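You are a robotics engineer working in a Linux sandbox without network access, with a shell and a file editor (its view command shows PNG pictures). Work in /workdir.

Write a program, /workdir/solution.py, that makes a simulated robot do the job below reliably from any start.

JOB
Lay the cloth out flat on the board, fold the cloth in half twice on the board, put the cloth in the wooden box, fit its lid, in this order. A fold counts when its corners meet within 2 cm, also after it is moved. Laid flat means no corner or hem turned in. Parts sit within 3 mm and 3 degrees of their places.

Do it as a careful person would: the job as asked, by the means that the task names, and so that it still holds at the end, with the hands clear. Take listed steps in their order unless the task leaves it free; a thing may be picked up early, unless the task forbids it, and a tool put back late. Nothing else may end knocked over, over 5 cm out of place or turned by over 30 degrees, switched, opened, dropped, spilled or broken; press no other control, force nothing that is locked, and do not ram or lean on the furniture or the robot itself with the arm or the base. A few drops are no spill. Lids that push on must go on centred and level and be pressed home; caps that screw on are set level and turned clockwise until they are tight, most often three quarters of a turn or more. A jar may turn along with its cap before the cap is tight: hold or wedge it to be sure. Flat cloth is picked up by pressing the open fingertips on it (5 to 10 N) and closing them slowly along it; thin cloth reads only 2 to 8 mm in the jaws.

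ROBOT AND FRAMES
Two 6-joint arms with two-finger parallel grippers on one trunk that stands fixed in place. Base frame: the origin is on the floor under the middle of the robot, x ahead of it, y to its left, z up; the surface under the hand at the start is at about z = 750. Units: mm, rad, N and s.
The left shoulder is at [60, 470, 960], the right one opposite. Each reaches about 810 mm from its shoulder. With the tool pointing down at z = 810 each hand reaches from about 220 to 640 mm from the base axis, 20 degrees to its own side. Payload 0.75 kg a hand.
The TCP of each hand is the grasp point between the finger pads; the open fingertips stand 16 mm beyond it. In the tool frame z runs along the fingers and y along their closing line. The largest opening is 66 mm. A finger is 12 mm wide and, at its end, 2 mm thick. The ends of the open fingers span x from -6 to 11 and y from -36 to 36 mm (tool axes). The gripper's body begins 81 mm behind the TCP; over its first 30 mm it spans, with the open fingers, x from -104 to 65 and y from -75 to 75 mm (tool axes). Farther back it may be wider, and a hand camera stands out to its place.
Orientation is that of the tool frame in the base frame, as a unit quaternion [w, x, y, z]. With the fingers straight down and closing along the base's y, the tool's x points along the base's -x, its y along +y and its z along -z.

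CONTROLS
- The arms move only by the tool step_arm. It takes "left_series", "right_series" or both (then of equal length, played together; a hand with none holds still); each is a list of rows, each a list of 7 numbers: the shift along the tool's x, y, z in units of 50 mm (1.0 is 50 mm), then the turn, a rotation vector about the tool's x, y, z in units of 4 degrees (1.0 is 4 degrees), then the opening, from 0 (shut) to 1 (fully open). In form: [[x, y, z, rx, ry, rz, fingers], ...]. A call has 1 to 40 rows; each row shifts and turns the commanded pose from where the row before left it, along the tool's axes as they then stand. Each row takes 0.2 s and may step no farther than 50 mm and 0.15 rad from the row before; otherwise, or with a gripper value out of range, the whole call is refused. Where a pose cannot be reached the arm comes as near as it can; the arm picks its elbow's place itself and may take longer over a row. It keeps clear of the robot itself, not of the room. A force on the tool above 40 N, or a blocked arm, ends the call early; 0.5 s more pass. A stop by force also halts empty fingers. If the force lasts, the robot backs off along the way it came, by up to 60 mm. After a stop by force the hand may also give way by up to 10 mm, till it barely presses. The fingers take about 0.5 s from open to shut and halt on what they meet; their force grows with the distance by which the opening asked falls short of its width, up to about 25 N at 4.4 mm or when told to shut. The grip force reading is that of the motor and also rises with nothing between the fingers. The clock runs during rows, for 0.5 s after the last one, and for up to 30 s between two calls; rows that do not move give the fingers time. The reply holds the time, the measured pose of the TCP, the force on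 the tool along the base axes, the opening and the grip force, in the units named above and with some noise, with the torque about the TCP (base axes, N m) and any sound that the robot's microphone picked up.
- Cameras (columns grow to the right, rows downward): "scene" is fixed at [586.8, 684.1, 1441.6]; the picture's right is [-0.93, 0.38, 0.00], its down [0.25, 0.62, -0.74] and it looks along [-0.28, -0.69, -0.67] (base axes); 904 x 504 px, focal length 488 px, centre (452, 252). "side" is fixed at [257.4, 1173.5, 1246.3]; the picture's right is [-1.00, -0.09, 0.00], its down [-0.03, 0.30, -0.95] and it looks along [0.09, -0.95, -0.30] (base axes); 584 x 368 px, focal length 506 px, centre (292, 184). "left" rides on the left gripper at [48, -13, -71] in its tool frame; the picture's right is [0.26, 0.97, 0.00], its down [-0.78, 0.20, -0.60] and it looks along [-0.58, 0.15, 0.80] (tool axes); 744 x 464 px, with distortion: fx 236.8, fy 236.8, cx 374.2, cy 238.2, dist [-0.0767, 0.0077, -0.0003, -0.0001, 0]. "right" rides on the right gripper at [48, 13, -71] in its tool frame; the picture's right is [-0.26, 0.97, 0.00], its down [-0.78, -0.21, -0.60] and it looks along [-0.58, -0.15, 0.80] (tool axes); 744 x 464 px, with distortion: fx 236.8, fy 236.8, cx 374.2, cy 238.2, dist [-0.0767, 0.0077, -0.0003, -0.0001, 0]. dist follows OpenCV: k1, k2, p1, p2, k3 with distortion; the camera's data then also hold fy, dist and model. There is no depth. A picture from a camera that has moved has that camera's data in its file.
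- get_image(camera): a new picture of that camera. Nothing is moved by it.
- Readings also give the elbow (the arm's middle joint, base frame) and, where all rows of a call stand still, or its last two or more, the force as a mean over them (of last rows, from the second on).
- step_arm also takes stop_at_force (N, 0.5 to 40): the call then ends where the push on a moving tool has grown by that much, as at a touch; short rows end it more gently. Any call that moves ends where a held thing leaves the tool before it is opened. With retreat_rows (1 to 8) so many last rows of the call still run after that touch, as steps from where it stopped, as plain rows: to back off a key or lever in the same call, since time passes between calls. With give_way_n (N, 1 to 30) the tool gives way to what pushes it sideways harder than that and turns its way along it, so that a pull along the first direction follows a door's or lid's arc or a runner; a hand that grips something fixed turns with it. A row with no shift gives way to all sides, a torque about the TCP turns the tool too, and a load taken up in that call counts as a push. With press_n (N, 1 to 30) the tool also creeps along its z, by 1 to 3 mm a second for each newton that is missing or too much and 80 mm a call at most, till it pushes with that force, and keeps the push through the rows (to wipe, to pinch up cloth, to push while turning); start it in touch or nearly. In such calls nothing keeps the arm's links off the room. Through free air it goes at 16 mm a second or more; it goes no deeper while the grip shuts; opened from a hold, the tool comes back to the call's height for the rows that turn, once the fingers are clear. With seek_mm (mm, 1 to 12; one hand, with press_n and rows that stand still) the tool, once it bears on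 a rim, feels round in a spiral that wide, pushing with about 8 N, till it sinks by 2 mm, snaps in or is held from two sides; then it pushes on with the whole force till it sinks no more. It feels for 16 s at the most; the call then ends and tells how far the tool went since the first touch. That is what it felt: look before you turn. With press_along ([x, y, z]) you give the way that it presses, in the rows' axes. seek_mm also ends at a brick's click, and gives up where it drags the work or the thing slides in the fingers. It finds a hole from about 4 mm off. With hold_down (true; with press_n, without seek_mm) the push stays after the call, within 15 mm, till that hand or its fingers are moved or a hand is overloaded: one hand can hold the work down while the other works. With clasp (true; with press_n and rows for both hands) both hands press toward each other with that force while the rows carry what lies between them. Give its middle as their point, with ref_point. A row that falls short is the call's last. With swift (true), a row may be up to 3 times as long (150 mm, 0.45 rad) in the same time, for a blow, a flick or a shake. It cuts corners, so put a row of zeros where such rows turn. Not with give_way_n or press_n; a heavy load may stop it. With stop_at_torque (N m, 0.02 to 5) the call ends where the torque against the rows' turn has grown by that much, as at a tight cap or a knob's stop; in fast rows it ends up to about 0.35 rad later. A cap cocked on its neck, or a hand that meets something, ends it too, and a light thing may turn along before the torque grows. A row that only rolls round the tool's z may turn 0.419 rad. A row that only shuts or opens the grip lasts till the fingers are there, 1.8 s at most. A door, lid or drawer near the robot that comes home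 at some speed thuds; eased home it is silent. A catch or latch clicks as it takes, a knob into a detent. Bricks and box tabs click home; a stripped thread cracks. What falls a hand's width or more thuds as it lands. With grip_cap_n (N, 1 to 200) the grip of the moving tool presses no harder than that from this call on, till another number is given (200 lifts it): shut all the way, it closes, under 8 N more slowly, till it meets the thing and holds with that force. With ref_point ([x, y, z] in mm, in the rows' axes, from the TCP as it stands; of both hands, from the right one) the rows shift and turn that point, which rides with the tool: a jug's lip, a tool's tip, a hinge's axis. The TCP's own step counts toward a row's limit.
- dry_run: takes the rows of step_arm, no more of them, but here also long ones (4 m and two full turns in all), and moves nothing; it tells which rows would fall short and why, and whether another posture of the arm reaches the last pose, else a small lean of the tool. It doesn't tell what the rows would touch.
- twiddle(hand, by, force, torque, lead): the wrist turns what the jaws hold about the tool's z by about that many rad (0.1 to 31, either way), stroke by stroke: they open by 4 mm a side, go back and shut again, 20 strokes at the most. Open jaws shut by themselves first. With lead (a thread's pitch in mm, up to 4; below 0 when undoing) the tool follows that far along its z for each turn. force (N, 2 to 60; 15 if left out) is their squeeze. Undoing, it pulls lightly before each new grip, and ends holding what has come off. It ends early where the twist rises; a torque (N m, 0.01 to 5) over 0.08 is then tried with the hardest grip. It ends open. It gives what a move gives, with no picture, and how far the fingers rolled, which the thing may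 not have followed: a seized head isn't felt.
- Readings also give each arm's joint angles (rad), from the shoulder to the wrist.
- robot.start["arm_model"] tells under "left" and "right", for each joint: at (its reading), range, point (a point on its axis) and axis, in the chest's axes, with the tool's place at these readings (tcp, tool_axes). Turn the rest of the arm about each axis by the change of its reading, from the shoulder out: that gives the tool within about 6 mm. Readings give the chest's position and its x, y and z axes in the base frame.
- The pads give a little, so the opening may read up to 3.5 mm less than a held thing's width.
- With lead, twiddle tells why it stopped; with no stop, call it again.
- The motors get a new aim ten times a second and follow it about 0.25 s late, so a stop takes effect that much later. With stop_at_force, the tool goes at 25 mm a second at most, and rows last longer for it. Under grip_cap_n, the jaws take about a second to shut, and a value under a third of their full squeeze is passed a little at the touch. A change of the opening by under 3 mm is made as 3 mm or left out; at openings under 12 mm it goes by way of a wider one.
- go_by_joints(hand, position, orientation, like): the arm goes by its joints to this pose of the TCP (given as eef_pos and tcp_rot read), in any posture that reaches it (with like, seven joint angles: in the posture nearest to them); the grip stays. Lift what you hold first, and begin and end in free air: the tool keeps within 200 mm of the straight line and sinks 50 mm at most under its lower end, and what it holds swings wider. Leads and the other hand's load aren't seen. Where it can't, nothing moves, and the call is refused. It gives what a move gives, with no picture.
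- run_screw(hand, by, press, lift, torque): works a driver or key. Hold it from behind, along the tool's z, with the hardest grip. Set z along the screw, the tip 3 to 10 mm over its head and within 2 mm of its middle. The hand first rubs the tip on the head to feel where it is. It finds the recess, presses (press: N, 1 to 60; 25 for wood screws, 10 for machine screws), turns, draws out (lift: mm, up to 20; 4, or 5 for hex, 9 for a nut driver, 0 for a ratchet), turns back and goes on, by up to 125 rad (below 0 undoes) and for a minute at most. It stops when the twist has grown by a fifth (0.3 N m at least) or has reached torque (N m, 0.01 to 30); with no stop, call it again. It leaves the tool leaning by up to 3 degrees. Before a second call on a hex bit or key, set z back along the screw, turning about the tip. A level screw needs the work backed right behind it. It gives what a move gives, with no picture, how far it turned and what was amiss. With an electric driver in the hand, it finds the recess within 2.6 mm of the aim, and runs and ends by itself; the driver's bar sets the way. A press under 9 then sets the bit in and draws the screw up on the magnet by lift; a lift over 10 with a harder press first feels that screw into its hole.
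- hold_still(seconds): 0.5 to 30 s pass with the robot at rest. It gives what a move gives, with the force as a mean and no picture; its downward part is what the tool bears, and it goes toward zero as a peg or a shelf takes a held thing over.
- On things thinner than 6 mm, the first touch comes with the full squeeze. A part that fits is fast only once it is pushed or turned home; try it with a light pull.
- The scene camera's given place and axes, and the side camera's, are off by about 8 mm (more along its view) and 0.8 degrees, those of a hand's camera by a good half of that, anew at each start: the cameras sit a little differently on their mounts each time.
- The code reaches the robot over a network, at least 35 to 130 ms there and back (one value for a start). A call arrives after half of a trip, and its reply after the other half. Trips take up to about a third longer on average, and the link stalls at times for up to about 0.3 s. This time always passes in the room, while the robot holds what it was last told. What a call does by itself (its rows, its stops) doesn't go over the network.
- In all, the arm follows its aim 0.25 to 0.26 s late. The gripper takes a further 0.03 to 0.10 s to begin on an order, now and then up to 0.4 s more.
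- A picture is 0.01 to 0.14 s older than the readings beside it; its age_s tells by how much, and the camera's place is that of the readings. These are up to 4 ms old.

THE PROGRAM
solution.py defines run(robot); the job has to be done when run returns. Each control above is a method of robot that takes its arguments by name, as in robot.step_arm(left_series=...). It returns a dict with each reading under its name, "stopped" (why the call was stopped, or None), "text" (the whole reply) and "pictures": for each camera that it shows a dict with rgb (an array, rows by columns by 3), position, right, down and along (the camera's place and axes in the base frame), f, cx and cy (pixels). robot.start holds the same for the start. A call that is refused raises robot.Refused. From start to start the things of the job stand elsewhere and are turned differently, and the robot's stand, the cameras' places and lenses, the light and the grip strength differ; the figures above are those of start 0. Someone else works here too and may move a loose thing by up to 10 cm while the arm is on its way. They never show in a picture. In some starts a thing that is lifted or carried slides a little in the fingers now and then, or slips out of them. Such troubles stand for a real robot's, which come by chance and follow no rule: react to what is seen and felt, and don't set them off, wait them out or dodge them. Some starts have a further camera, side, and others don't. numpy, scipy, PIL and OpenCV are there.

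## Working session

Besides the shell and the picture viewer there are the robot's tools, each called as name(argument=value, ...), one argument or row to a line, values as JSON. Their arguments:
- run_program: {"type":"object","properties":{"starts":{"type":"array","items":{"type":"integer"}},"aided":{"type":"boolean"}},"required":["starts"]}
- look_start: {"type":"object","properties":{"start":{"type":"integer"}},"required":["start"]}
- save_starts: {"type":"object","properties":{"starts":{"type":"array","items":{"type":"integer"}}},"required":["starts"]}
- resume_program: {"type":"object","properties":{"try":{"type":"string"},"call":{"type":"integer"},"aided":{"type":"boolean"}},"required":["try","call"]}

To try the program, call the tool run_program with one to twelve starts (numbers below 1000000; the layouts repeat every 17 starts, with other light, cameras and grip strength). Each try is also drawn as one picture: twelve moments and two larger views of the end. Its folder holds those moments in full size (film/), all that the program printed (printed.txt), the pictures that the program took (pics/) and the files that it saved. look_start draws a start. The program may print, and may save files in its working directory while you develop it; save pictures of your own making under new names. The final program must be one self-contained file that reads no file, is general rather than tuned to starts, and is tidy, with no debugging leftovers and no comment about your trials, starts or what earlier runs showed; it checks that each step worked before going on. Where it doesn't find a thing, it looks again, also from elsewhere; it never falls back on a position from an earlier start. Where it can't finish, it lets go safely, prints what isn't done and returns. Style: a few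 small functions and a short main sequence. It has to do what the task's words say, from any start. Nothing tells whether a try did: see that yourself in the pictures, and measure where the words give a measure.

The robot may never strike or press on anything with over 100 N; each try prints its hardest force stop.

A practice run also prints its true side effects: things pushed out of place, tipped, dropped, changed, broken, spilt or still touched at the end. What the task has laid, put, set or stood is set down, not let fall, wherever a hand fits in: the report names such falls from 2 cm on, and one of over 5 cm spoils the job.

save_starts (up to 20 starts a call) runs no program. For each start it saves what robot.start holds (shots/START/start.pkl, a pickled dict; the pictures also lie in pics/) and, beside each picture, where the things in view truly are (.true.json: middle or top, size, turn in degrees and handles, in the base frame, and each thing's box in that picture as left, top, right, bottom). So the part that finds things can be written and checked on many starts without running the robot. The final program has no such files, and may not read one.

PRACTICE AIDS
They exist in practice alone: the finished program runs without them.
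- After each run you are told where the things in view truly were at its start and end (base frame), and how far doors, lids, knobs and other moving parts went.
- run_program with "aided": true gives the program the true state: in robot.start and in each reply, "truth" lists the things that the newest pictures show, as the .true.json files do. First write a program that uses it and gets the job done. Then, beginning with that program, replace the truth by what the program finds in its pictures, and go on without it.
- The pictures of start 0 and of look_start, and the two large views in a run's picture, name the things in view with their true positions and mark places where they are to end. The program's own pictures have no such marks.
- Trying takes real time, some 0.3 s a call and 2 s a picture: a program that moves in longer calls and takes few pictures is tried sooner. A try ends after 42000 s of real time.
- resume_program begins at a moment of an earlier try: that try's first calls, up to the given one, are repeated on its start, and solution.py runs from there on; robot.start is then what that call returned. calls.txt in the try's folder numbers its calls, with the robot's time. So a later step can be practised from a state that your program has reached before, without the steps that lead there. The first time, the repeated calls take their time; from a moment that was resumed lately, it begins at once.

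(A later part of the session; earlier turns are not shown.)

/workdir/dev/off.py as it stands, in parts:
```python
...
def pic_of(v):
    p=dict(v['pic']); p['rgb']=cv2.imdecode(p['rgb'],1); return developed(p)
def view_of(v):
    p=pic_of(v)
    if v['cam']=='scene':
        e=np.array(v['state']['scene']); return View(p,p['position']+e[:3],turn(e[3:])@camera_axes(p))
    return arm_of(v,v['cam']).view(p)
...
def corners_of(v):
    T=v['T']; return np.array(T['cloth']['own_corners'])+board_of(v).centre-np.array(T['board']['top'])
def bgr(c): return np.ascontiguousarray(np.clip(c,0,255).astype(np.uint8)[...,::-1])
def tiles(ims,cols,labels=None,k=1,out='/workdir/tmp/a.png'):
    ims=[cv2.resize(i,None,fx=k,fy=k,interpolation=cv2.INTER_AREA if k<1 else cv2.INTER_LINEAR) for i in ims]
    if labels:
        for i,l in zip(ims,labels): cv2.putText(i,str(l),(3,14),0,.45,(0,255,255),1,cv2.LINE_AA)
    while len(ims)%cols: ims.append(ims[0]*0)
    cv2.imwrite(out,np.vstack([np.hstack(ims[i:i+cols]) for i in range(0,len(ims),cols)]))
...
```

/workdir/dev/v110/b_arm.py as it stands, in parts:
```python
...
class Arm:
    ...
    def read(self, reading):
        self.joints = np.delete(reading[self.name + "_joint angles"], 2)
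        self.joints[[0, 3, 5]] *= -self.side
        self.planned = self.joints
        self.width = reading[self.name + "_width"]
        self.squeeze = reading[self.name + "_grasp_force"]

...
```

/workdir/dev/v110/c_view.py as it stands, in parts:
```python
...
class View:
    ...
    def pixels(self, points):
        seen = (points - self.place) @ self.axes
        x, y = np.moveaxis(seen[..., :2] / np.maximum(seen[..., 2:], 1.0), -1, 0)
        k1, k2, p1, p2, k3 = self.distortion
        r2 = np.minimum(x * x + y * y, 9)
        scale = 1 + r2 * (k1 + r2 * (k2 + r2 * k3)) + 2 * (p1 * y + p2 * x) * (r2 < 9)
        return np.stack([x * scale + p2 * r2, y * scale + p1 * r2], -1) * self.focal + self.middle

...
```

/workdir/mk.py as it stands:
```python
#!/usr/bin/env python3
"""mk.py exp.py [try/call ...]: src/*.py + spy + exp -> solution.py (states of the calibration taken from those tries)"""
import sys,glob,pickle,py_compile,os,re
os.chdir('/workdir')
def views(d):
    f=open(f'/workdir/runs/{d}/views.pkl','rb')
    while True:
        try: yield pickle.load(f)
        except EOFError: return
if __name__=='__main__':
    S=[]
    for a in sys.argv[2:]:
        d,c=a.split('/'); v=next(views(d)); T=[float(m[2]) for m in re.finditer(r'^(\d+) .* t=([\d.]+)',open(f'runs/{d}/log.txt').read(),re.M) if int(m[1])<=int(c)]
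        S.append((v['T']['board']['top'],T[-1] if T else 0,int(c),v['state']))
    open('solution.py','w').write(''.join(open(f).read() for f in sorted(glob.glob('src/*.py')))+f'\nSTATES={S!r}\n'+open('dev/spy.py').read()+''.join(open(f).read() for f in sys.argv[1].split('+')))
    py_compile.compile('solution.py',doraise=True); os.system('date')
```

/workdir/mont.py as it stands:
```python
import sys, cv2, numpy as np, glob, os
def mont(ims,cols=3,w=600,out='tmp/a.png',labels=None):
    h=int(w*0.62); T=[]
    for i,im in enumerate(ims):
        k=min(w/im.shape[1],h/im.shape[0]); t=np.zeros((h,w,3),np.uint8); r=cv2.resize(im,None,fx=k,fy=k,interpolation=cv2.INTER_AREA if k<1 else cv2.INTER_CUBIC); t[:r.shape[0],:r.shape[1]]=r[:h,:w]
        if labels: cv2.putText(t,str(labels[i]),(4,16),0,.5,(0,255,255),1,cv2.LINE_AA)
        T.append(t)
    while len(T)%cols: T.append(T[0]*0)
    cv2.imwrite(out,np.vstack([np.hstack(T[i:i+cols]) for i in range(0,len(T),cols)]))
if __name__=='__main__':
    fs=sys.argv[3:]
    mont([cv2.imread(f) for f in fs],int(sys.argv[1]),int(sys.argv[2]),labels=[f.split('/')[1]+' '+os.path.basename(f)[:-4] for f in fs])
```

```bash
cd /workdir && cat src/g_fold.py
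```

```text
# ---------------------------------------------------------------- folding

def shut_on_cloth(rig, arm, fewest, most):
    """Shut the fingers. Gives whether the opening fits so many layers, held by their faces."""
    rig.move({arm: [Step(opening=0.0), Step(), Step()]}, grip_cap_n=10)
    SAY('gripped', arm.width, arm.squeeze, rig.robot.in_hand(arm) if rig.look(arm) else 0)
    return .65 + .8 * fewest < arm.width < 1.3 + 1.05 * most


class Edge:
    """The left edge of the board, where the left hand gets under a far (end 1) or near (end -1) corner."""

    def __init__(self, rig, corner, end):
        self.rig, self.arm, self.end, self.ahead = rig, rig.left, end, within(rig.board, corner)[0]

    def jaws(self, aside, inside, up, opening=1.0, lean=62, roll=0):
        """The pose with the lower fingertip so far aside from the corner and inside the edge."""
        lower = place_on(self.rig.board, self.ahead - self.end * aside, BOARD / 2 - inside, up)
        return over_finger(lower, sideways(self.arm, self.rig.board.yaw, lean, 90 + (90 - roll) * self.end), opening)

    def overhang(self):
        """Look from beside the board. Notes where the corner is, and gives how far the hem beside it juts out."""
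        rig, arm, board = self.rig, self.arm, self.rig.board
        rig.move({arm: [rig.rise(arm), self.jaws(50, -50, 90), self.jaws(50, -40, 38 + 11 * self.end), Step(), Step()]})
        view, points = rig.look(arm), ground(place_on(board, self.ahead, BOARD / 2), board.yaw, 60, 1.5)
        colours, cells = view.colours(view.pixels(points)), within(board, points) - Y * BOARD / 2
        jutting = (cells[..., 1] > 3) & (warmth(colours) > 0) & (colours[..., 0] > 80) & view.shows(points)
        cells = cells[largest_part(ndimage.binary_opening(jutting | Cloth.pale(view, colours, board), np.ones((4, 4))))]
        if len(cells) < 200:
            raise Trouble("the left hand does not see its corner")
        self.ahead = cells[(cells @ (Y + X * self.end)).argmax(), 0]
        return cells[abs(cells[:, 0] - self.ahead + self.end * 20) < 6, 1].max(initial=-60)

    def take(self, layers, aside, shift):
        """Get all layers between the fingers. Several are stiff enough to be shifted on up the lower finger."""
        rig, arm, jaws, roll = self.rig, self.arm, self.jaws, P['tilt'] * (layers == 4)
        for wanted in (8, 6, 12) if layers == 1 else (4, 0, 8):
            for rest in range(4, -1, -1):
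                overhang = self.overhang()
                SAY('lack', round(wanted - overhang), rig.robot.nearest(place_on(rig.board, self.ahead, BOARD / 2 + overhang)))
                if -3 * layers < overhang - wanted < 6 or not rest:
                    break
                shift(wanted - overhang)
            rig.move({arm: [jaws(aside, -17 - max(overhang, 0), up) for up in (15, 0)]}, 100)
            rig.press({arm: arm.goal}, 2, [1.0] * 6)
            rig.press({arm: arm.goal}, 2, [1.0] * 8, {arm: (jaws(aside, 4, 0).tip - arm.goal.tip) * (X + Y) / 8})
            if layers > 1:
                shift(P['deep'] - overhang)
            reached = (self.ahead - within(rig.board, arm.goal.tip)[0]) * self.end
            rig.robot.both(('at edge', arm.pose()[0] - jaws(0, 0, -6).tip), [arm])
            rig.move({arm: [jaws(reached, *point) for point in (
                (-2, 4), (-1, 6, .7, 59, roll / 3), (1, 8, .4, 56, roll / 1.5), (2, 10, .12, 54, roll))]}, 16)
            if shut_on_cloth(rig, arm, layers, layers):
                return
            rig.move({arm: [jaws(reached, inside, 10, .6, 58) for inside in (0, -55)]}, 60, grip_cap_n=200)
        raise Trouble("the left hand missed its corner")

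    def take_layers(self, layers, aside):
        """Take a corner of the folded cloth, which the right hand shifts."""
        rig, across = self.rig, heading(self.rig.board.yaw + QUARTER)
        place = place_on(rig.board, self.ahead - self.end * 60, BOARD / 2 - 62)
        press_on(rig, {rig.right: place - across * max(place[1] + .65 * place[0] - 345, 0)})
        self.take(layers, aside, lambda far: drag(rig, {rig.right: across * far}))


def take_from_hem(rig, cloth):
    """Take the near right corner by its faces with the right hand, while the left one holds its hem up."""
    (left, right), hem = rig.arms, Hem(rig, cloth, rig.right)
    SAY('tent', hem.nearer)
    for far in np.array(P['far']) - hem.nearer:
        hem.run_along(-1, 35, ((5, mix(50, far, .5), P['ins'][0], 9), (20, far, P['ins'][1], 9)))
        if shut_on_cloth(rig, right, 1, 1):
            break
        hem.withdraw()
    else:
        raise Trouble("the right hand missed its corner")
    rig.move({left: [hem.lowered(10)], right: [hem.jaws(-far - 10, 28, 16, 0, 0.0)]}, 80)
    unpinch(rig, {left: hem.hold})
    rig.move({left: [rig.rise(left)], right: [hem.jaws(-far - 35, 36, 16, 0, 0.0)]})


def held_corner(rig, arm, view):
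    """How far the corner in these fingers lies to their side and behind their tips, as the other hand sees it."""
    tip, rot = arm.pose()
    plane = ground(np.zeros(3), 0, 70, 1)[..., (1, 2, 0)]
    colours = view.colours(view.pixels(tip + plane @ rot.T))
    red = colours[..., 0]
    pale = Cloth.pale(view, colours, rig.board) & (red > .55 * np.median(red[80:110, 50:90]))
    pale = largest_part(ndimage.binary_fill_holes(ndimage.binary_opening(pale, np.ones((3, 3)))))
    cells, hidden = plane[pale], ndimage.binary_closing(pale, np.ones((1, 31))) & ~pale
    if (length(cells) < 25).sum() < 100:
        raise Trouble(f"the corner in the {arm.name} hand is not in view")
    hem, finger = cells[cells[:, 0] > -24, 2].min(), plane[hidden & (length(plane - 4 * X) < 16), 2]
    bite = max(np.clip(finger.max() - 2, -6, 6) - hem, 4) if len(finger) > 15 else max(-hem, 4)
    aside = cells[cells[:, 2] < max(hem + 8, 0), 0].max() + bite / 5 - 6
    SAY('held', round(aside), round(2 - bite), rig.robot.in_hand(arm))
    return aside, -bite - 3


def lower_corner(rig, arm, way):
    """The far corner of the cloth's lower half, as the hand sees it that carries the upper half."""
    part = Cloth([rig.look(arm)], arm.goal.tip + way * 110, rig.board, 100)
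    SAY('lower', rig.robot.nearest(part.corner(way, np.cross(UP, way) * arm.side))[:2])
    return part.corner(way, np.cross(UP, way) * arm.side)


def carry_over(rig, held, follow=lambda step, roll: {}):
    """Roll the hands over with the corners that they hold, to just above the far corners. Gives their last poses."""
    def poses(places, on, up, roll):
        steps = {arm: Step(place + way * on + UP * up, sideways(arm, yaw, 54 + 24 * np.sin(roll * DEG) ** 2, roll))
                 for arm, place in places.items()}
        return {**steps, **follow(steps[rig.left], roll)}

    yaw, (way, across, _) = rig.board.yaw, turn(UP * rig.board.yaw).T
    span = CLOTH - 10 + sum(ahead for _, ahead in held.values())
    places = {arm: rig.left.goal.tip - UP * 13 - across * span * (arm is rig.right) for arm in held}
    rig.carry(*(poses(places, *point) for point in (
        (0, 55, 25), (5, 105, 55), (15, 135, 85), (75, 110, 120), (105, 90, 135))), speed=120)
    places = {arm: lower_corner(rig, arm, way) - way * aside + across * arm.side * ahead
              for arm, (aside, ahead) in held.items()}
    rig.carry(poses(places, -30, 55, 170), speed=100)
    rig.carry(poses(places, -6, 24, 180), speed=100)
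    return {arm: poses(places, 0, 16, 180)[arm] for arm in held}


def let_slip(rig, ends, path=((23, 0), (46, 8), (50, 70))):
    """Lift the upper fingers at these poses, and draw the hands back and up along a path."""
    def drawn_back(arm, end, back, up):
        way = heading(bearing(end.rot[:, 2]))
        return arm.step_to(end.tip - way * back + UP * up, turn(np.cross(UP, way) * back * .35 * DEG) @ end.rot)

    rig.move({arm: [end] for arm, end in ends.items()}, 40)
    rig.robot.both(('laid', [arm.pose()[0] - end.tip for arm, end in ends.items()]))
    ends = {arm: over_finger(end.tip - UP * 2, end.rot, .5) for arm, end in ends.items()}
    rig.move({arm: [end, Step()] for arm, end in ends.items()}, 30, grip_cap_n=200)
    rig.move({arm: [drawn_back(arm, end, *point) for point in path] for arm, end in ends.items()}, 60)


def first_fold(rig, cloth):
    """Take both near corners by their faces, and carry them over to the far ones."""
    def shift(lack):
        press_on(rig, {left: place_on(rig.board, edge.ahead + 32, BOARD / 2 - 25 - max(lack, 0))}, .5)
        if lack > 0:
            rig.carry(shifted({right: right.goal}, across * lack), speed=80)
        drag(rig, {left: across * lack})
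        if lack < 0:
            rig.carry(shifted({right: right.goal}, across * lack), speed=80)

    (left, right), across = rig.arms, heading(rig.board.yaw + QUARTER)
    goal = place_on(rig.board, 0, max(72, P['ymin'] - rig.board.centre[1]))
    cloth = smooth(rig, bring(rig, cloth, np.r_[411 + 150 * abs(rig.board.yaw), goal[1:]], 12))
    take_from_hem(rig, cloth)
    edge = Edge(rig, cloth.outer_corners()[1], -1)
    edge.take(1, 18, shift)
    held = {arm: held_corner(rig, arm, rig.look(other)) for arm, other in permutations(rig.arms)}
    let_slip(rig, carry_over(rig, held))


def turn_strip(rig, cloth):
    """Turn the strip so that its hems lie along the left edge of the board, and press its fold flat."""
    goal = place_on(rig.board, np.clip(418 - place_on(rig.board, 0, 170)[0], -25, 45), 138)
    cloth = attempt(rig, turn_cloth, cloth, np.minimum(place_on(rig.board, 30, 70), (410, 30, np.inf)))
    near, far = cloth.outer_corners()[2:] + Y * 6
    holds = filter(None, (rig.right.level_step(mix(near, far, share), bearing(far - near) + QUARTER, 1.0)
                          for share in (.135, .237, .446, .554, .763, .865)))
    rig.move({rig.right: [Step(hold.tip + UP * up, *hold[1:]) for hold in holds for up in (45, 15, -8, -8, 45)]}, 150)
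    rig.park([rig.right])
    press_on(rig, {rig.left: cloth.frame()[0] + Y * 25})
    drag(rig, {rig.left: goal - cloth.frame()[0]})
    return goal


def second_fold(rig, cloth):
    """Carry the near end of the strip over to its far end."""
    def follow(step, roll):
        return {right: Step(step.tip + across * span + UP * roll / 12 + way * (lead * np.cos(roll * DEG) - roll / 7), hold.rot)}

    (left, right), (way, across) = rig.arms, cloth.axes()
    Edge(rig, cloth.outer_corners()[1], -1).take_layers(2, 28)
    rig.move({right: [rig.rise(right), lookout(right, left.goal.tip - across * 100, .55), Step()]})
    view = rig.look(right)
    held = {left: np.subtract(held_corner(rig, left, view), (0, 6))}
    corner = Cloth([view], left.goal.tip, rig.board, 170).corner(-way, -across)
    hold = right.level_step(corner + way * 18 + across * 20, bearing(across), .72, 20, 30)
    pinch(rig, {right: hold}, 10, {right: 2 * way})
    lead, span = np.array([way, across]) @ (right.goal.tip - left.goal.tip)
    ends = carry_over(rig, held, follow)
    rig.grip([right], 1.0)
    rig.move({right: [right.step_to(right.goal.tip + way * on + UP * up, hold.rot, opening) for on, up, opening in (
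        (0, 35, 1.0), (-30, 35, .1), (-30, -18, .1), (20, -19, .1), (55, -21, .1), (35, 25, .1))]}, 80)
    let_slip(rig, ends)
    rig.park([right])
    press_on(rig, {left: ends[left].tip - UP * 12 + way * (held[left][0] - 18) - across * (held[left][1] + 14)}, .1)
```

```bash
cd /workdir && ./py 113 2>&1 | cut -c1-900; cat py | head -40
```

```text
17: 20 SH 14 SH 26 SH 30 ST 55 ST 47 HE 44 ST 67 ST 63 ST 76 cr 70 PU 77 cl 72 PU 84 PU 83 PU 84 PU 86 SL 86 TU 81 SL 85 cr 77 PU 89 cl 77 PU 90 PU 92 PU 92 !SystemError t=872
18: 23 SH 42 ST 62 ST 65 HE 85 TU 73 SL 74 SL 78 cr 73 PU 87 cl 69 PU 87 SL 94 cl 78 PU 93 PU 96 SL 97 SL 97 PU 98 SL 97 G1.8 L-28 L8 L3 L5 L3 G1.8 held 27 -6 [[27 -8 -1 held 23 -47 [[16 -2 -36 lo [3 -1] lo [2 2] 
   #390 chk [1 -11 -9 -1] 0.47 OFF [8 20] TU 47 
   #412 chk [6 -0 -10 -4] 0.49 OFF [5 25] L7 L-1 G12.2 L-24 L-2 G2.4 held 30 -29 [[26 2 -24] [23 1 -32 lo [8 4] 
   #489 chk [11 1 5 2] 0.26 OFF [11 12 13 16 24 28] L2 G4.2 G3.5 | in box 0.26 98 [160 158 160 160] OFF [11 11 13 15 20 21] | lid at [-0.4 -1.2 -1.1] 39.1 | lid at [-1.6 -4.1 -0.3] 40 t=1140
19: 19 SH 46 ST 49 ST 61 HE 43 ST 82 TU 86 SL 87 cr 79 PU 95 cl 80 PU 99 SL 99 SL 100 cr 86 PU 98 TU 90 PU 96 PU 99 SL 99 SL 98 G1.7 L2 G2 held 24 -6 [[19 -1 -8 held 31 -44 [[24 4 -44 lo [-3 3] lo [11 -0] 
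   #358 chk [1 -5 -5 -11] 0.48 OFF [3 9] TU 49 
   #380 chk [-7 1 0 -5] 0.5 OFF [4 11] L8 L1 G2.6 held 29 -26 [[18 0 -27] [20 -4 -27 lo [1 2] 
   #438 chk [-4 1 -3 0] 0.25 OFF [1 7 8 10 11 14] L8 G4.3 G3.8 | in box 0.25 99 [160 159 156 157] OFF [2 7 9 12 14 19] | lid at [0.3 0.3 9.2] 44.3 | lid at [-3.9 14.8 9] 44.1 !the_lid_did_not_go_home | lid at [1.2 9.5 6.5] 43.3 | lid at [3.2 3 -6.1] 30.7 t=1135
20: 21 SH 27 !nc 25 SH 39 ST 35 HE 51 ST 49 ST 56 ST 64 HE 81 TU 70 SL 63 SL 61 SL 60 cr !stopped_in_row_40_(right_hand):_the_arm_ 60 PU 64 ST 85 PU 88 PU 88 SL 89 TU 77 SL 82 cl 83 PU 94 !SystemError t=751
23: 21 SH 20 SH 28 SH 39 HE 29 ST 34 ST 61 HE !a_hand_fell_short 82 TU 86 SL 88 cr 79 PU 89 cl 74 PU 84 PU 88 PU 89 PU 91 PU 93 PU 95 PU 97 SL 98 SL 99 G1.9 L29 L4 L4 L5 L2 G1.9 held 26 -1 [[24 0 -6 held 21 -50 [[10 1 -59 lo [-3 1] lo [3 -6] 
   #389 chk [3 2 -3 -1] 0.5 OFF [10 14] TU 49 
   #412 chk [7 4 1 -8] 0.5 OFF [13 20] L7 L2 G2.7 held 42 -14 [[32 -8 -18] [26 -16 -4 lo [1 4] 
   #470 chk [9 2 -0 2] 0.26 OFF [5 7 9 23 27 27] L4 G3.4 L-28 L3 G3.4 L-22 L-4 G3.4 !the_left_hand_missed_its_corner  t=1049
24: 24 SH 39 ST 52 ST 74 HE 83 TU 76 SL 75 cr 76 PU 87 cl 80 PU 93 PU 93 SL 98 TU 93 SL 87 cr 82 PU 92 PU 92 PU 95 SL 97 TU 84 TU !stopped_in_row_7_(right_hand):_the_force 85 TU 87 SL 81 SL 80 cr 77 PU 92 PU 95 HE !SystemError t=817
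25: 21 SH 21 SH 53 ST 65 HE 87 TU 84 SL 90 cr 86 PU 98 SL 97 cl 88 PU 100 SL 99 G2 L17 L6 L0 G2 held 38 -4 [[28 -8 0 held 35 -47 [[21 7 -45 lo [-12 3] lo [1 -11] 
   #254 chk [1 -2 -3 -3] 0.49 OFF [7 9] TU 48 
   #276 chk [-11 9 -1 3] 0.5 OFF [8 11] L19 L-13 L12 L-11 L10 G2.4 held 56 -34 [[35 23 -32] [31 27 -35 lo [-6 2] !the_right_hand_does_not_reach_[458._122.  t=673
27: 22 SH 24 SH 37 ST 41 ST 74 ST 83 cr 77 PU 90 SL 91 cl 82 PU 97 SL 97 PU 97 SL 98 G2.1 L17 L0 G1.8 held 23 -2 [[22 -2 -6 held 21 -12 [[11 3 -39 lo [1 8] lo [-6 -5] 
   #280 chk [12 1 1 -2] 0.51 OFF [24 26] TU 49 
   #303 chk [-5 15 -5 5] 0.5 OFF [21 27] L7 L2 G2.8 held 23 -12 [[4 -3 -29] [19 0 -15 lo [17 1] 
   #360 chk [-0 -1 2 2] 0.25 OFF [8 9 17 21 24 30] L-2 G4.2 G3.8 | in box 0.25 106 [159 161 158 163] OFF [5 14 18 19 27 32] !the_lid_has_moved | lid at [0.2 -0.7 -0.7] 38.4 | lid at [0.3 1.5 -0.7] 38.4 t=898
29: 16 SH 19 SH 40 ST 60 HE 98 PU 99 SL 100 G2.1 L6 L4 L2 G0.6 L8 L5 L0 G0 L21 L-7 L8 L-4 G2.1 held 32 -20 [[27 0 -24 held 23 -24 [[15 -2 -30 lo [2 7] lo [-3 -5] 
   #240 chk [-0 -3 -1 -1] 0.5 OFF [4 9] TU 48 
   #262 chk [-8 4 -7 -3] 0.49 OFF [3 5] L13 L0 G3 held 31 -2 [[11 -3 -10] [10 -1 -19 lo [6 3] 
   #319 chk [1 -11 -2 0] 0.23 OFF [4 9 19 19 27 27] L-2 G4.6 G3.8 | in box 0.23 111 [154 154 154 152] OFF [9 9 19 23 27 30] | lid at [-1.1 0.3 -0.3] 43.5 | lid at [-1.7 10.2 -0] 43.8 !the_lid_did_not_go_home | lid at [-0.1 0.5 -0.8] 43.4 | lid at [7 5 -1.1] 43.1 !the_lid_did_not_go_home | lid at [-0.1 0.9 -1.2] 43 | lid at [7.7 4.7 -1.5] 42.6 !the_lid_did_not_go_home !<run_path>.Trouble:_the_lid_is_not_on t=984
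31: 24 SH 34 ST 49 ST 85 SL 91 TU 90 TU 97 SL 99 SL 98 G1.9 L-4 G1.9 held 27 -6 [[22 -2 -8 held 33 -20 [[28 -10 -29 lo [-9 5] lo [-2 3] 
   #169 chk [2 0 3 -0] 0.51 OFF [7 11] TU 50 
   #191 chk [-1 5 -1 1] 0.5 OFF [5 11] L2 G2.7 held 27 -24 [[17 0 -28] [17 -5 -27 lo [-4 6] 
   #246 chk [4 -0 -5 -0] 0.25 OFF [3 3 5 5 7 7] L4 G4.3 G3.5 | in box 0.24 95 [160 146 160 156] OFF [2 3 5 5 7 10] | lid at [1 -1.9 -0.2] 37.6 | lid at [1.4 0.3 -0.2] 37.6 t=660
32: 23 SH 22 ST 43 ST 75 HE 84 TU 82 SL 78 SL 81 cr 82 PU 97 PU 99 SL 98 SL 97 PU 99 SL 100 SL 99 G11.6 G1.7 L-48 L-12 L1 G1.7 held 28 -3 [[25 -2 -2 held 28 -31 [[11 1 -31 lo [-0 2] lo [-18 -8] 
   #301 chk [6 -4 1 -4] 0.5 OFF [5 5] TU 50 
   #323 chk [0 5 -1 -2] 0.5 OFF [4 4] L-5 G2.9 held 25 -22 [[16 -3 -23] [20 -1 -21 lo [3 5] 
   #378 chk [2 4 -5 2] 0.25 OFF [4 4 4 5 5 8] L-4 G4.4 G4 | in box 0.25 95 [159 160 159 158] OFF [3 4 5 6 7 8] | lid at [12.6 0.1 14.3] 53.3 | lid at [15.5 1 11.1] 50.1 !the_lid_did_not_go_home | lid at [13.8 0.4 15.7] 54.3 | lid at [17.3 1.8 11.3] 49.8 !the_lid_did_not_go_home | lid at [12.4 0.8 14.2] 53.6 | lid at [17.4 2.6 11.2] 50.6 !the_lid_did_not_go_home !<run_path>.Trouble:_the_lid_is_not_on t=1039
33: 20 SH 33 ST 55 ST 62 ST 65 ST 50 ST 46 !lost 46 !lost 46 !lost 46 !lost 46 !lost 46 !lost !SystemError t=695
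#!/bin/bash
cd /workdir; ./pz "$@" | sed -E 's/!the_fingers_did_not_catch_the_cloth/!nc/g; s/ !going_on_from_the_pose_as_read:_it_found//g; s/\| Traceback most recent call last: //; s/!<run_path>.Trouble:_the_cloth_could_not_//; s/!a_hand_lost_its_hold/!lost/g; s/\| (held [-0-9]+ [-0-9]+) \[[^]]*\]/\1/g; s/\| lower/lo/g'  | cut -c1-1100
```

```bash
cd /workdir && grep -n "lack" runs/113_start25/printed.txt | cut -c1-120; cat lg; python - <<'E'
import json,glob,numpy as np
seen={}
for f in sorted(glob.glob('shots/*/pics/*scene*.true.json')):
    n=int(f.split('/')[1]); T=json.load(open(f)); T=T if isinstance(T,list) else T.get('things',T)
    d={t['name']:t for t in T}
    if n%17 in seen: continue
    seen[n%17]=1
    print(n,n%17,{k:(np.round(v.get('middle',v.get('top'))).tolist(),v.get('turn',v.get('turn_deg'))) for k,v in d.items() if k!='cloth'})
E
```

```text
54:#211 t=449.3 real=1397 lack 17 [ -1.  10. -12.] [[292, -110, 787], [262, 170, 748], [567, 214, 739], [588, -88, 738]]
55:#219 t=466.2 real=1456 lack 6 [ -5.   6. -12.] [[292, -92, 788], [266, 184, 748], [567, 215, 739], [583, -92, 738]] o
56:#228 t=484.0 real=1517 lack 0 [ -4.   8. -12.] [[292, -86, 788], [268, 189, 748], [568, 215, 739], [580, -92, 739]] o
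68:#280 t=602.3 real=1840 lack 19 [-10.  -0.  -3.] [[561, 211, 744], [257, 173, 739], [254, 182, 738], [563, 202, 737]] 
69:#283 t=606.3 real=1858 lack -13 [-8.  1. -1.] [[562, 210, 743], [265, 195, 739], [263, 204, 737], [564, 202, 737]] op
70:#289 t=614.3 real=1891 lack 12 [-11.  -3.  -3.] [[562, 210, 744], [262, 184, 739], [260, 194, 738], [564, 202, 737]] 
71:#295 t=622.1 real=1922 lack -11 [-9.  1. -2.] [[562, 210, 744], [268, 194, 739], [267, 203, 738], [564, 202, 737]] op
72:#301 t=630.0 real=1957 lack 10 [-11.  -3.  -3.] [[562, 210, 744], [263, 185, 739], [261, 195, 738], [564, 202, 737]] 
#!/bin/bash
# lg dir from to [c]: compact log
awk -v a=$2 -v b=$3 '/^[0-9]/{n=$1} n>=a&&n<=b' runs/$1/log.txt | ( [ -z "$4" ] && grep -v '^ *cloth' || cat ) | sed -e 's/  */ /g' -e 's/lag=\[[^]]*\] //' -e 's/\[ /[/g'AttributeError: 'NoneType' object has no attribute 'rint'

The above exception was the direct cause of the following exception:

Traceback (most recent call last):
  File "<stdin>", line 8, in <module>
TypeError: loop of ufunc does not support argument 0 of type NoneType which has no callable rint method
```

```bash
cd /workdir && ./lg 113_start25 277 312 c | cut -c1-170 | grep -v "go_by\|pic " | head -70; python - <<'E'
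import json,glob,numpy as np
f=sorted(glob.glob('shots/*/pics/*scene*.true.json'))[0]
print(open(f).read()[:1500].replace('\n','').replace('  ',''))
E
```

```text
277 second_fold/take_layers/press_on t=594.4 
 r [312.1 130.4 742. ] e=[1.1 -0.8 1.3] F=[-5.0, -11.0, 3.2] w=65.6 g=0.0 lean=30 tilt=0.1 face=90
278 second_fold/take_layers/press_on/press t=596.6 
 r [313.1 135.2 738.4] e=[2.2 4. -2.4] F=[-5.0, -10.4, 8.1] w=65.6 g=0.1 lean=31 tilt=-0.1 face=90
 cloth [[561, 211, 744], [257, 173, 739], [254, 182, 738], [563, 202, 737]] open=0.48 top=763.0
279 second_fold/take_layers/take/overhang t=602.3 
 l [298.6 215.9 788.2] e=[3. -1.1 1.3] F=[-3.2, 1.1, 4.3] w=66.0 g=0.0 lean=1 tilt=-62.1 face=2
## lack 19 [-10. -0. -3.]
281 second_fold/take_layers/take/<lambda>/drag/press t=603.9 
 r [316.5 154.3 739.4] e=[3.4 19.1 1. ] F=[-5.5, -13.4, 7.7] w=65.6 g=0.0 lean=31 tilt=-0.3 face=89
 cloth [[562, 210, 743], [265, 195, 739], [263, 204, 738], [564, 202, 737]] open=0.49 top=764.0
282 second_fold/take_layers/take/overhang t=606.3 
 l [298.6 215.7 787.7] e=[6. -1. 0.8] F=[-1.1, 0.5, 1.5] w=66.0 g=0.1 lean=1 tilt=-62.3 face=2
 cloth [[562, 210, 743], [265, 195, 739], [263, 204, 737], [564, 202, 737]] open=0.49 top=764.0
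## lack -13 [-8. 1. -1.]
284 second_fold/take_layers/take/<lambda>/drag/press t=607.9 
 r [313.9 148.9 739.7] e=[-2.6 -5.4 0.3] F=[6.4, 13.6, 5.3] w=65.6 g=0.1 lean=32 tilt=0.1 face=89
 cloth [[562, 210, 744], [262, 190, 739], [261, 200, 738], [564, 202, 737]] open=0.5 top=764.0
285 second_fold/take_layers/take/<lambda>/drag/press t=609.4 
 r [313.7 145. 738.5] e=[-0.2 -3.9 -1.2] F=[6.0, 12.9, 7.3] w=65.6 g=0.0 lean=32 tilt=0.1 face=89
 cloth [[562, 210, 744], [262, 187, 739], [260, 196, 738], [564, 202, 737]] open=0.5 top=764.0
286 second_fold/take_layers/take/<lambda>/drag/press t=610.6 
 r [312.8 144.5 739.1] e=[-0.9 -0.5 0.6] F=[5.1, 13.1, 7.5] w=65.6 g=0.0 lean=33 tilt=0.2 face=89
 cloth [[562, 210, 744], [261, 186, 739], [260, 195, 738], [564, 202, 737]] open=0.5 top=764.0
287 second_fold/take_layers/take/<lambda>/drag/press t=611.8 
 r [314.2 143.2 738.6] e=[1.3 -1.3 -0.5] F=[4.0, 12.2, 7.6] w=65.6 g=0.3 lean=33 tilt=0.2 face=89
 cloth [[562, 210, 744], [262, 185, 739], [260, 194, 738], [564, 202, 737]] open=0.49 top=764.0
288 second_fold/take_layers/take/overhang t=614.3 
 l [305.4 217.3 787.4] e=[2.4 -0.1 0.6] F=[-3.6, 2.7, 3.8] w=66.0 g=0.1 lean=1 tilt=-62.2 face=2
 cloth [[562, 210, 744], [262, 184, 739], [260, 194, 738], [564, 202, 737]] open=0.49 top=764.0
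## lack 12 [-11. -3. -3.]
290 second_fold/take_layers/take/<lambda>/drag/press t=615.9 
 r [317.3 147.8 738.8] e=[3.2 4.7 0.2] F=[-7.2, -11.9, 10.2] w=65.6 g=0.6 lean=32 tilt=-0.0 face=90
 cloth [[562, 210, 744], [265, 188, 739], [263, 197, 738], [564, 202, 737]] open=0.49 top=764.0
291 second_fold/take_layers/take/<lambda>/drag/press t=617.2 
 r [320. 149.5 738.4] e=[2.7 1.7 -0.5] F=[-6.7, -13.7, 8.1] w=65.6 g=0.6 lean=32 tilt=-0.2 face=89
 cloth [[562, 210, 744], [267, 190, 739], [265, 199, 738], [564, 202, 737]] open=0.49 top=764.0
292 second_fold/take_layers/take/<lambda>/drag/press t=618.4 
 r [320. 151.5 738.6] e=[-0. 2. 0.2] F=[-4.9, -10.2, 9.9] w=65.6 g=0.1 lean=31 tilt=-0.3 face=89
 cloth [[562, 210, 744], [268, 193, 739], [266, 202, 738], [564, 202, 737]] open=0.49 top=764.0
293 second_fold/take_layers/take/<lambda>/drag/press t=619.7 
 r [319.4 152.2 738.5] e=[-0.6 0.7 -0.1] F=[-0.9, -5.9, 8.4] w=65.6 g=0.1 lean=31 tilt=-0.2 face=88
 cloth [[562, 210, 744], [268, 194, 739], [267, 203, 738], [564, 202, 737]] open=0.49 top=764.0
294 second_fold/take_layers/take/overhang t=622.1 
 l [300.3 215.4 788.2] e=[3.3 -1.6 1.4] F=[-1.5, 1.3, 2.5] w=66.0 g=0.0 lean=1 tilt=-62.2 face=2
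## lack -11 [-9. 1. -2.]
296 second_fold/take_layers/take/<lambda>/drag/press t=623.7 
 r [314.9 147.7 738.6] e=[-4.5 -4.5 0.1] F=[7.1, 12.1, 6.0] w=65.2 g=0.1 lean=32 tilt=-0.0 face=88
 cloth [[562, 210, 744], [264, 190, 739], [263, 200, 738], [564, 202, 737]] open=0.5 top=764.0
297 second_fold/take_layers/take/<lambda>/drag/press t=625.0 
 r [314. 146.3 739.8] e=[-0.9 -1.4 1.3] F=[6.5, 12.9, 7.7] w=65.6 g=0.0 lean=32 tilt=-0.0 face=88
 cloth [[562, 210, 744], [263, 188, 739], [261, 197, 738], [564, 202, 737]] open=0.5 top=764.0
298 second_fold/take_layers/take/<lambda>/drag/press t=626.3 
 r [313.5 144.8 738.1] e=[-0.5 -1.5 -1.7] F=[4.3, 11.5, 7.9] w=65.6 g=0.1 lean=33 tilt=0.2 face=89
 cloth [[562, 210, 744], [262, 187, 739], [261, 196, 738], [564, 202, 737]] open=0.49 top=764.0
299 second_fold/take_layers/take/<lambda>/drag/press t=627.5 
 r [314.8 143.9 738.7] e=[1.3 -0.9 0.5] F=[0.1, 5.8, 8.4] w=65.6 g=0.6 lean=33 tilt=0.0 face=89
 cloth [[562, 210, 744], [262, 186, 739], [261, 195, 738], [564, 202, 737]] open=0.49 top=764.0
300 second_fold/take_layers/take/overhang t=630.0 
 l [307.7 217.1 789.2] e=[1.7 -0.5 2.4] F=[-2.1, 0.6, 4.0] w=66.0 g=0.0 lean=0 tilt=-62.1 face=3
 cloth [[562, 210, 744], [263, 185, 739], [261, 195, 738], [564, 202, 737]] open=0.49 top=764.0
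## lack 10 [-11. -3. -3.]
302 second_fold/take_layers/take t=631.8 
 l [281.3 192.1 761.8] e=[3.3 -0.7 2. ] F=[-2.3, 0.8, 6.2] w=66.0 g=0.1 lean=1 tilt=-62.3 face=3
303 second_fold/take_layers/take/press t=633.6 
 l [281.8 192.2 756.9] e=[3.8 -0.6 -3. ] F=[-2.8, 1.1, 5.1] w=66.0 g=0.1 lean=0 tilt=-62.4 face=3
304 second_fold/take_layers/take/press t=635.9 
 l [286. 180. 756.6] e=[4.2 -12.2 -0.2] F=[-1.8, 11.2, 6.3] w=65.6 g=0.0 lean=0 tilt=-62.1 face=4
 NEAR 41
305 second_fold/take_layers/take/<lambda>/drag/press t=637.8 
{"time_s": 0.0, "things": [{"name": "cloth", "centre": [456.0, 279.0, 765.0], "corners": [[419.0, 360.0, 745.0], [372.0, 281.0, 751.0], [490.0, 192.0, 757.0], [586.0, 238.0, 751.0]], "top_z": 820.0, "own_corners": [[426.0, 346.0, 745.0], [372.0, 281.0, 751.0], [552.0, 269.0, 745.0], [464.0, 349.0, 746.0]], "lies_open": 0.23, "box": [353, 348, 495, 428]}, {"name": "board", "top": [398.0, -69.0, 750.0], "size": [410.0, 410.0], "yaw": -91.0}, {"name": "cloth box", "top": [301.0, -417.0, 750.0], "size": [200.0, 200.0], "yaw": -91.0}, {"name": "wooden lid", "centre": [562.0, -417.0, 766.0], "size": [216.0, 216.0, 44.0], "yaw": -73.0, "tilt": 0, "foot_top_z": [744.0, 788.0], "box": [247, 144, 363, 212]}, {"name": "wooden box", "centre": [301.0, -417.0, 767.0], "size": [216.0, 216.0, 45.0], "yaw": -91.0, "tilt": 0, "foot_top_z": [744.0, 789.0], "box": [353, 119, 454, 188]}]}
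```

```bash
cd /workdir && cat dev/off.py | head -40; cat tmp/v8.py; python tmp/v8.py 113_start25 289,295 150 0 600 330 2 2; python - <<'E'
import json,glob,numpy as np
seen={}
for f in sorted(glob.glob('shots/*/pics/*scene*.true.json')):
    n=int(f.split('/')[1]); d={t['name']:t for t in json.load(open(f))['things']}
    if n%17 in seen or 'wooden box' not in d or 'wooden lid' not in d: continue
    seen[n%17]=1; b=d['wooden box']; l=d['wooden lid']; y=np.radians(b['yaw'])
    print(n,n%17,d.get('board',{}).get('top'),b['centre'],b['yaw'],'near',round(b['centre'][0]-108*(abs(np.cos(y))+abs(np.sin(y)))),l['centre'],l['yaw'])
E
```

```text
"""offline helpers: load src + rebuild views"""
import sys,glob,pickle; sys.path.insert(0,'/workdir')
import mk
from mont import mont
exec(''.join(open(f).read() for f in sorted(glob.glob('/workdir/src/*.py'))))
np.set_printoptions(precision=1,suppress=True,linewidth=200)
def arm_of(v,name):
    a=Arm.__new__(Arm); a.name=name; a.side=1 if name=='left' else -1; a.shoulder=np.array([60.,470*a.side,960]); s=v['state']
    a.error=np.array(s['err'][name]); a.mount=tuple(np.array(m) for m in s['mount'][name]); a.joints=v['q'][name]; a.width=v['w'][name]; return a
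def pic_of(v):
    p=dict(v['pic']); p['rgb']=cv2.imdecode(p['rgb'],1); return developed(p)
def view_of(v):
    p=pic_of(v)
    if v['cam']=='scene':
        e=np.array(v['state']['scene']); return View(p,p['position']+e[:3],turn(e[3:])@camera_axes(p))
    return arm_of(v,v['cam']).view(p)
def board_of(v): b=v['state']['board']; return Square(np.array(b[0]),b[1])
def corners_of(v):
    T=v['T']; return np.array(T['cloth']['own_corners'])+board_of(v).centre-np.array(T['board']['top'])
def bgr(c): return np.ascontiguousarray(np.clip(c,0,255).astype(np.uint8)[...,::-1])
def tiles(ims,cols,labels=None,k=1,out='/workdir/tmp/a.png'):
    ims=[cv2.resize(i,None,fx=k,fy=k,interpolation=cv2.INTER_AREA if k<1 else cv2.INTER_LINEAR) for i in ims]
    if labels:
        for i,l in zip(ims,labels): cv2.putText(i,str(l),(3,14),0,.45,(0,255,255),1,cv2.LINE_AA)
    while len(ims)%cols: ims.append(ims[0]*0)
    cv2.imwrite(out,np.vstack([np.hstack(ims[i:i+cols]) for i in range(0,len(ims),cols)]))
def top(v,half=190,pitch=.8,cen=None,mark=True):
    V=view_of(v); c=corners_of(v); B=board_of(v)
    if cen is None: cen=np.array(v['T']['cloth']['centre'])+B.centre-v['T']['board']['top']; cen[2]=B.centre[2]+2
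    im=bgr(V.colours(V.pixels(ground(cen,0,half,pitch))))
    for i,p in enumerate(c):
        q=((p-cen)[:2]+half)/pitch
        if mark: cv2.circle(im,(int(q[1]),int(q[0])),2,(255,0,0),-1); cv2.putText(im,str(i),(int(q[1])+3,int(q[0])-3),0,.4,(0,200,0),1)
    return im
def show(C,v,half=220,p=1.2):
    B=board_of(v); cen=C.cells.mean(0); im=top(v,half,p,cen); f=lambda x:tuple(int(k) for k in (((x-cen)[:2]+half)/p)[::-1])
    for x in C.points[C.mask&~ndimage.binary_erosion(C.mask)]: cv2.circle(im,f(x),0,(0,255,0),-1)
    for c in C.tips()[:7]: cv2.line(im,f(c.place),f(c.place+heading(c.inward)*25),(0,0,255),1); cv2.putText(im,f'{c.chance:.2f}'[1:],f(c.place+heading(c.inward)*25),0,.45,(0,0,0),2)
    return im
def surveys(d):
"""v8.py dir n1,n2.. [x0 y0 x1 y1] [k] [cols]"""
exec(open('/workdir/dev/off.py').read())
N=[int(x) for x in sys.argv[2].split(',')] if ',' in sys.argv[2] else range(*map(int,sys.argv[2].split('-')))
x0,y0,x1,y1=map(int,sys.argv[3:7]) if len(sys.argv)>6 else (0,0,744,464)
V=[v for v in mk.views(sys.argv[1]) if v['n'] in N]
def crop(v):
    if v['cam']!='scene': return bgr(pic_of(v)['rgb'][y0:y1,x0:x1])
    c=view_of(v).pixels(np.array(v['T']['cloth']['centre'])); return cv2.resize(bgr(cv2.getRectSubPix(pic_of(v)['rgb'],(int(260*(x1-x0)/(y1-y0)),260),tuple(c))),(x1-x0,y1-y0))
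tiles([crop(v) for v in V],int(sys.argv[8]) if len(sys.argv)>8 else len(V),[f"{v['cam'][0]}{v['n']}" for v in V],float(sys.argv[7]) if len(sys.argv)>7 else 1)
0 0 [398.0, -69.0, 750.0] [301.0, -417.0, 767.0] -91.0 near 191 [562.0, -417.0, 766.0] -73.0
1 1 [434.0, -149.0, 744.0] [337.0, -497.0, 760.0] -91.0 near 227 [604.0, -496.0, 760.0] 99.0
10 10 [402.0, -34.0, 741.0] [355.0, -392.0, 758.0] -83.0 near 235 [625.0, -348.0, 757.0] -75.0
100 15 [427.0, -89.0, 749.0] [313.0, -431.0, 765.0] -94.0 near 198 [554.0, -496.0, 765.0] -176.0
101 16 [384.0, -2.0, 747.0] [331.0, -359.0, 764.0] -84.0 near 212 [613.0, -424.0, 763.0] -168.0
104 2 [421.0, -32.0, 749.0] [324.0, -381.0, 765.0] -91.0 near 214 [600.0, -383.0, 765.0] -117.0
105 3 [454.0, -141.0, 751.0] [360.0, -490.0, 767.0] -91.0 near 250 [607.0, -522.0, 767.0] 91.0
107 5 [431.0, -74.0, 745.0] [370.0, -430.0, 762.0] -85.0 near 253 [656.0, -426.0, 761.0] 100.0
108 6 [438.0, -94.0, 742.0] [384.0, -451.0, 759.0] -84.0 near 265 [663.0, -408.0, 758.0] -90.0
109 7 [419.0, -116.0, 749.0] [327.0, -466.0, 766.0] -90.0 near 219 [582.0, -520.0, 765.0] 93.0
11 11 [431.0, -74.0, 754.0] [329.0, -421.0, 770.0] -92.0 near 217 [579.0, -428.0, 770.0] -96.0
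110 8 [380.0, -14.0, 739.0] [314.0, -369.0, 756.0] -86.0 near 199 [559.0, -381.0, 755.0] 7.0
111 9 [394.0, -67.0, 750.0] [312.0, -419.0, 766.0] -89.0 near 202 [577.0, -407.0, 766.0] 165.0
12 12 [395.0, -81.0, 748.0] [337.0, -438.0, 765.0] -85.0 near 220 [592.0, -428.0, 764.0] 179.0
13 13 [402.0, -98.0, 744.0] [328.0, -451.0, 760.0] -87.0 near 214 [594.0, -451.0, 759.0] -84.0
14 14 [450.0, -93.0, 754.0] [342.0, -438.0, 770.0] -93.0 near 228 [626.0, -522.0, 770.0] -92.0
21 4 [431.0, -148.0, 740.0] [327.0, -494.0, 757.0] -92.0 near 215 [597.0, -528.0, 756.0] -107.0
```

View /workdir/tmp/a.png

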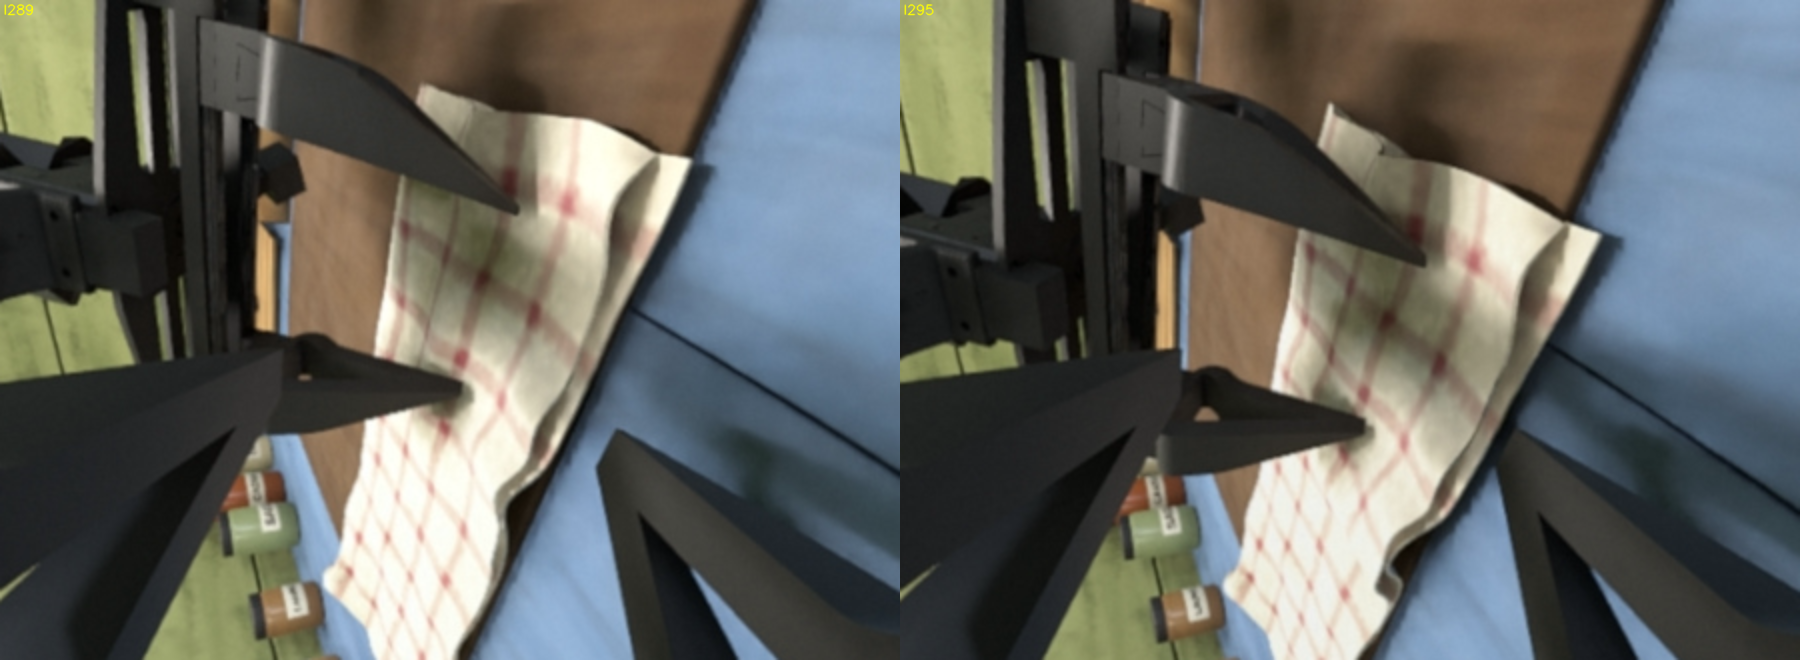

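```bash
cd /workdir && cat > tmp/k1.py <<'E'
"""k1.py RUN starts where: pictures at let_slip"""
exec(open('/workdir/dev/off.py').read())
ims=[];L=[]
for s in sys.argv[2].split(','):
    for v in mk.views(f'{sys.argv[1]}_start{s}'):
        if sys.argv[3] in v['where'] and 'let_slip' in v['where']:
            V=view_of(v); c=corners_of(v); im=bgr(pic_of(v)['rgb'])
            if v['cam']=='scene':
                m=V.pixels(c.mean(0)); im=cv2.resize(cv2.getRectSubPix(im,(186,116),tuple(m)),(744,464),interpolation=cv2.INTER_CUBIC); px=(V.pixels(c)-m)*4+(372,232)
            else: px=V.pixels(c)
            for p in px: cv2.circle(im,tuple(int(k) for k in p),3,(255,0,0),-1)
            ims.append(im); L.append(f"{s} {v['cam']}{v['n']}")
tiles(ims,3,L,.8)
E
python tmp/k1.py 113 18,27,31 first_fold
```

```text
(no output)
```

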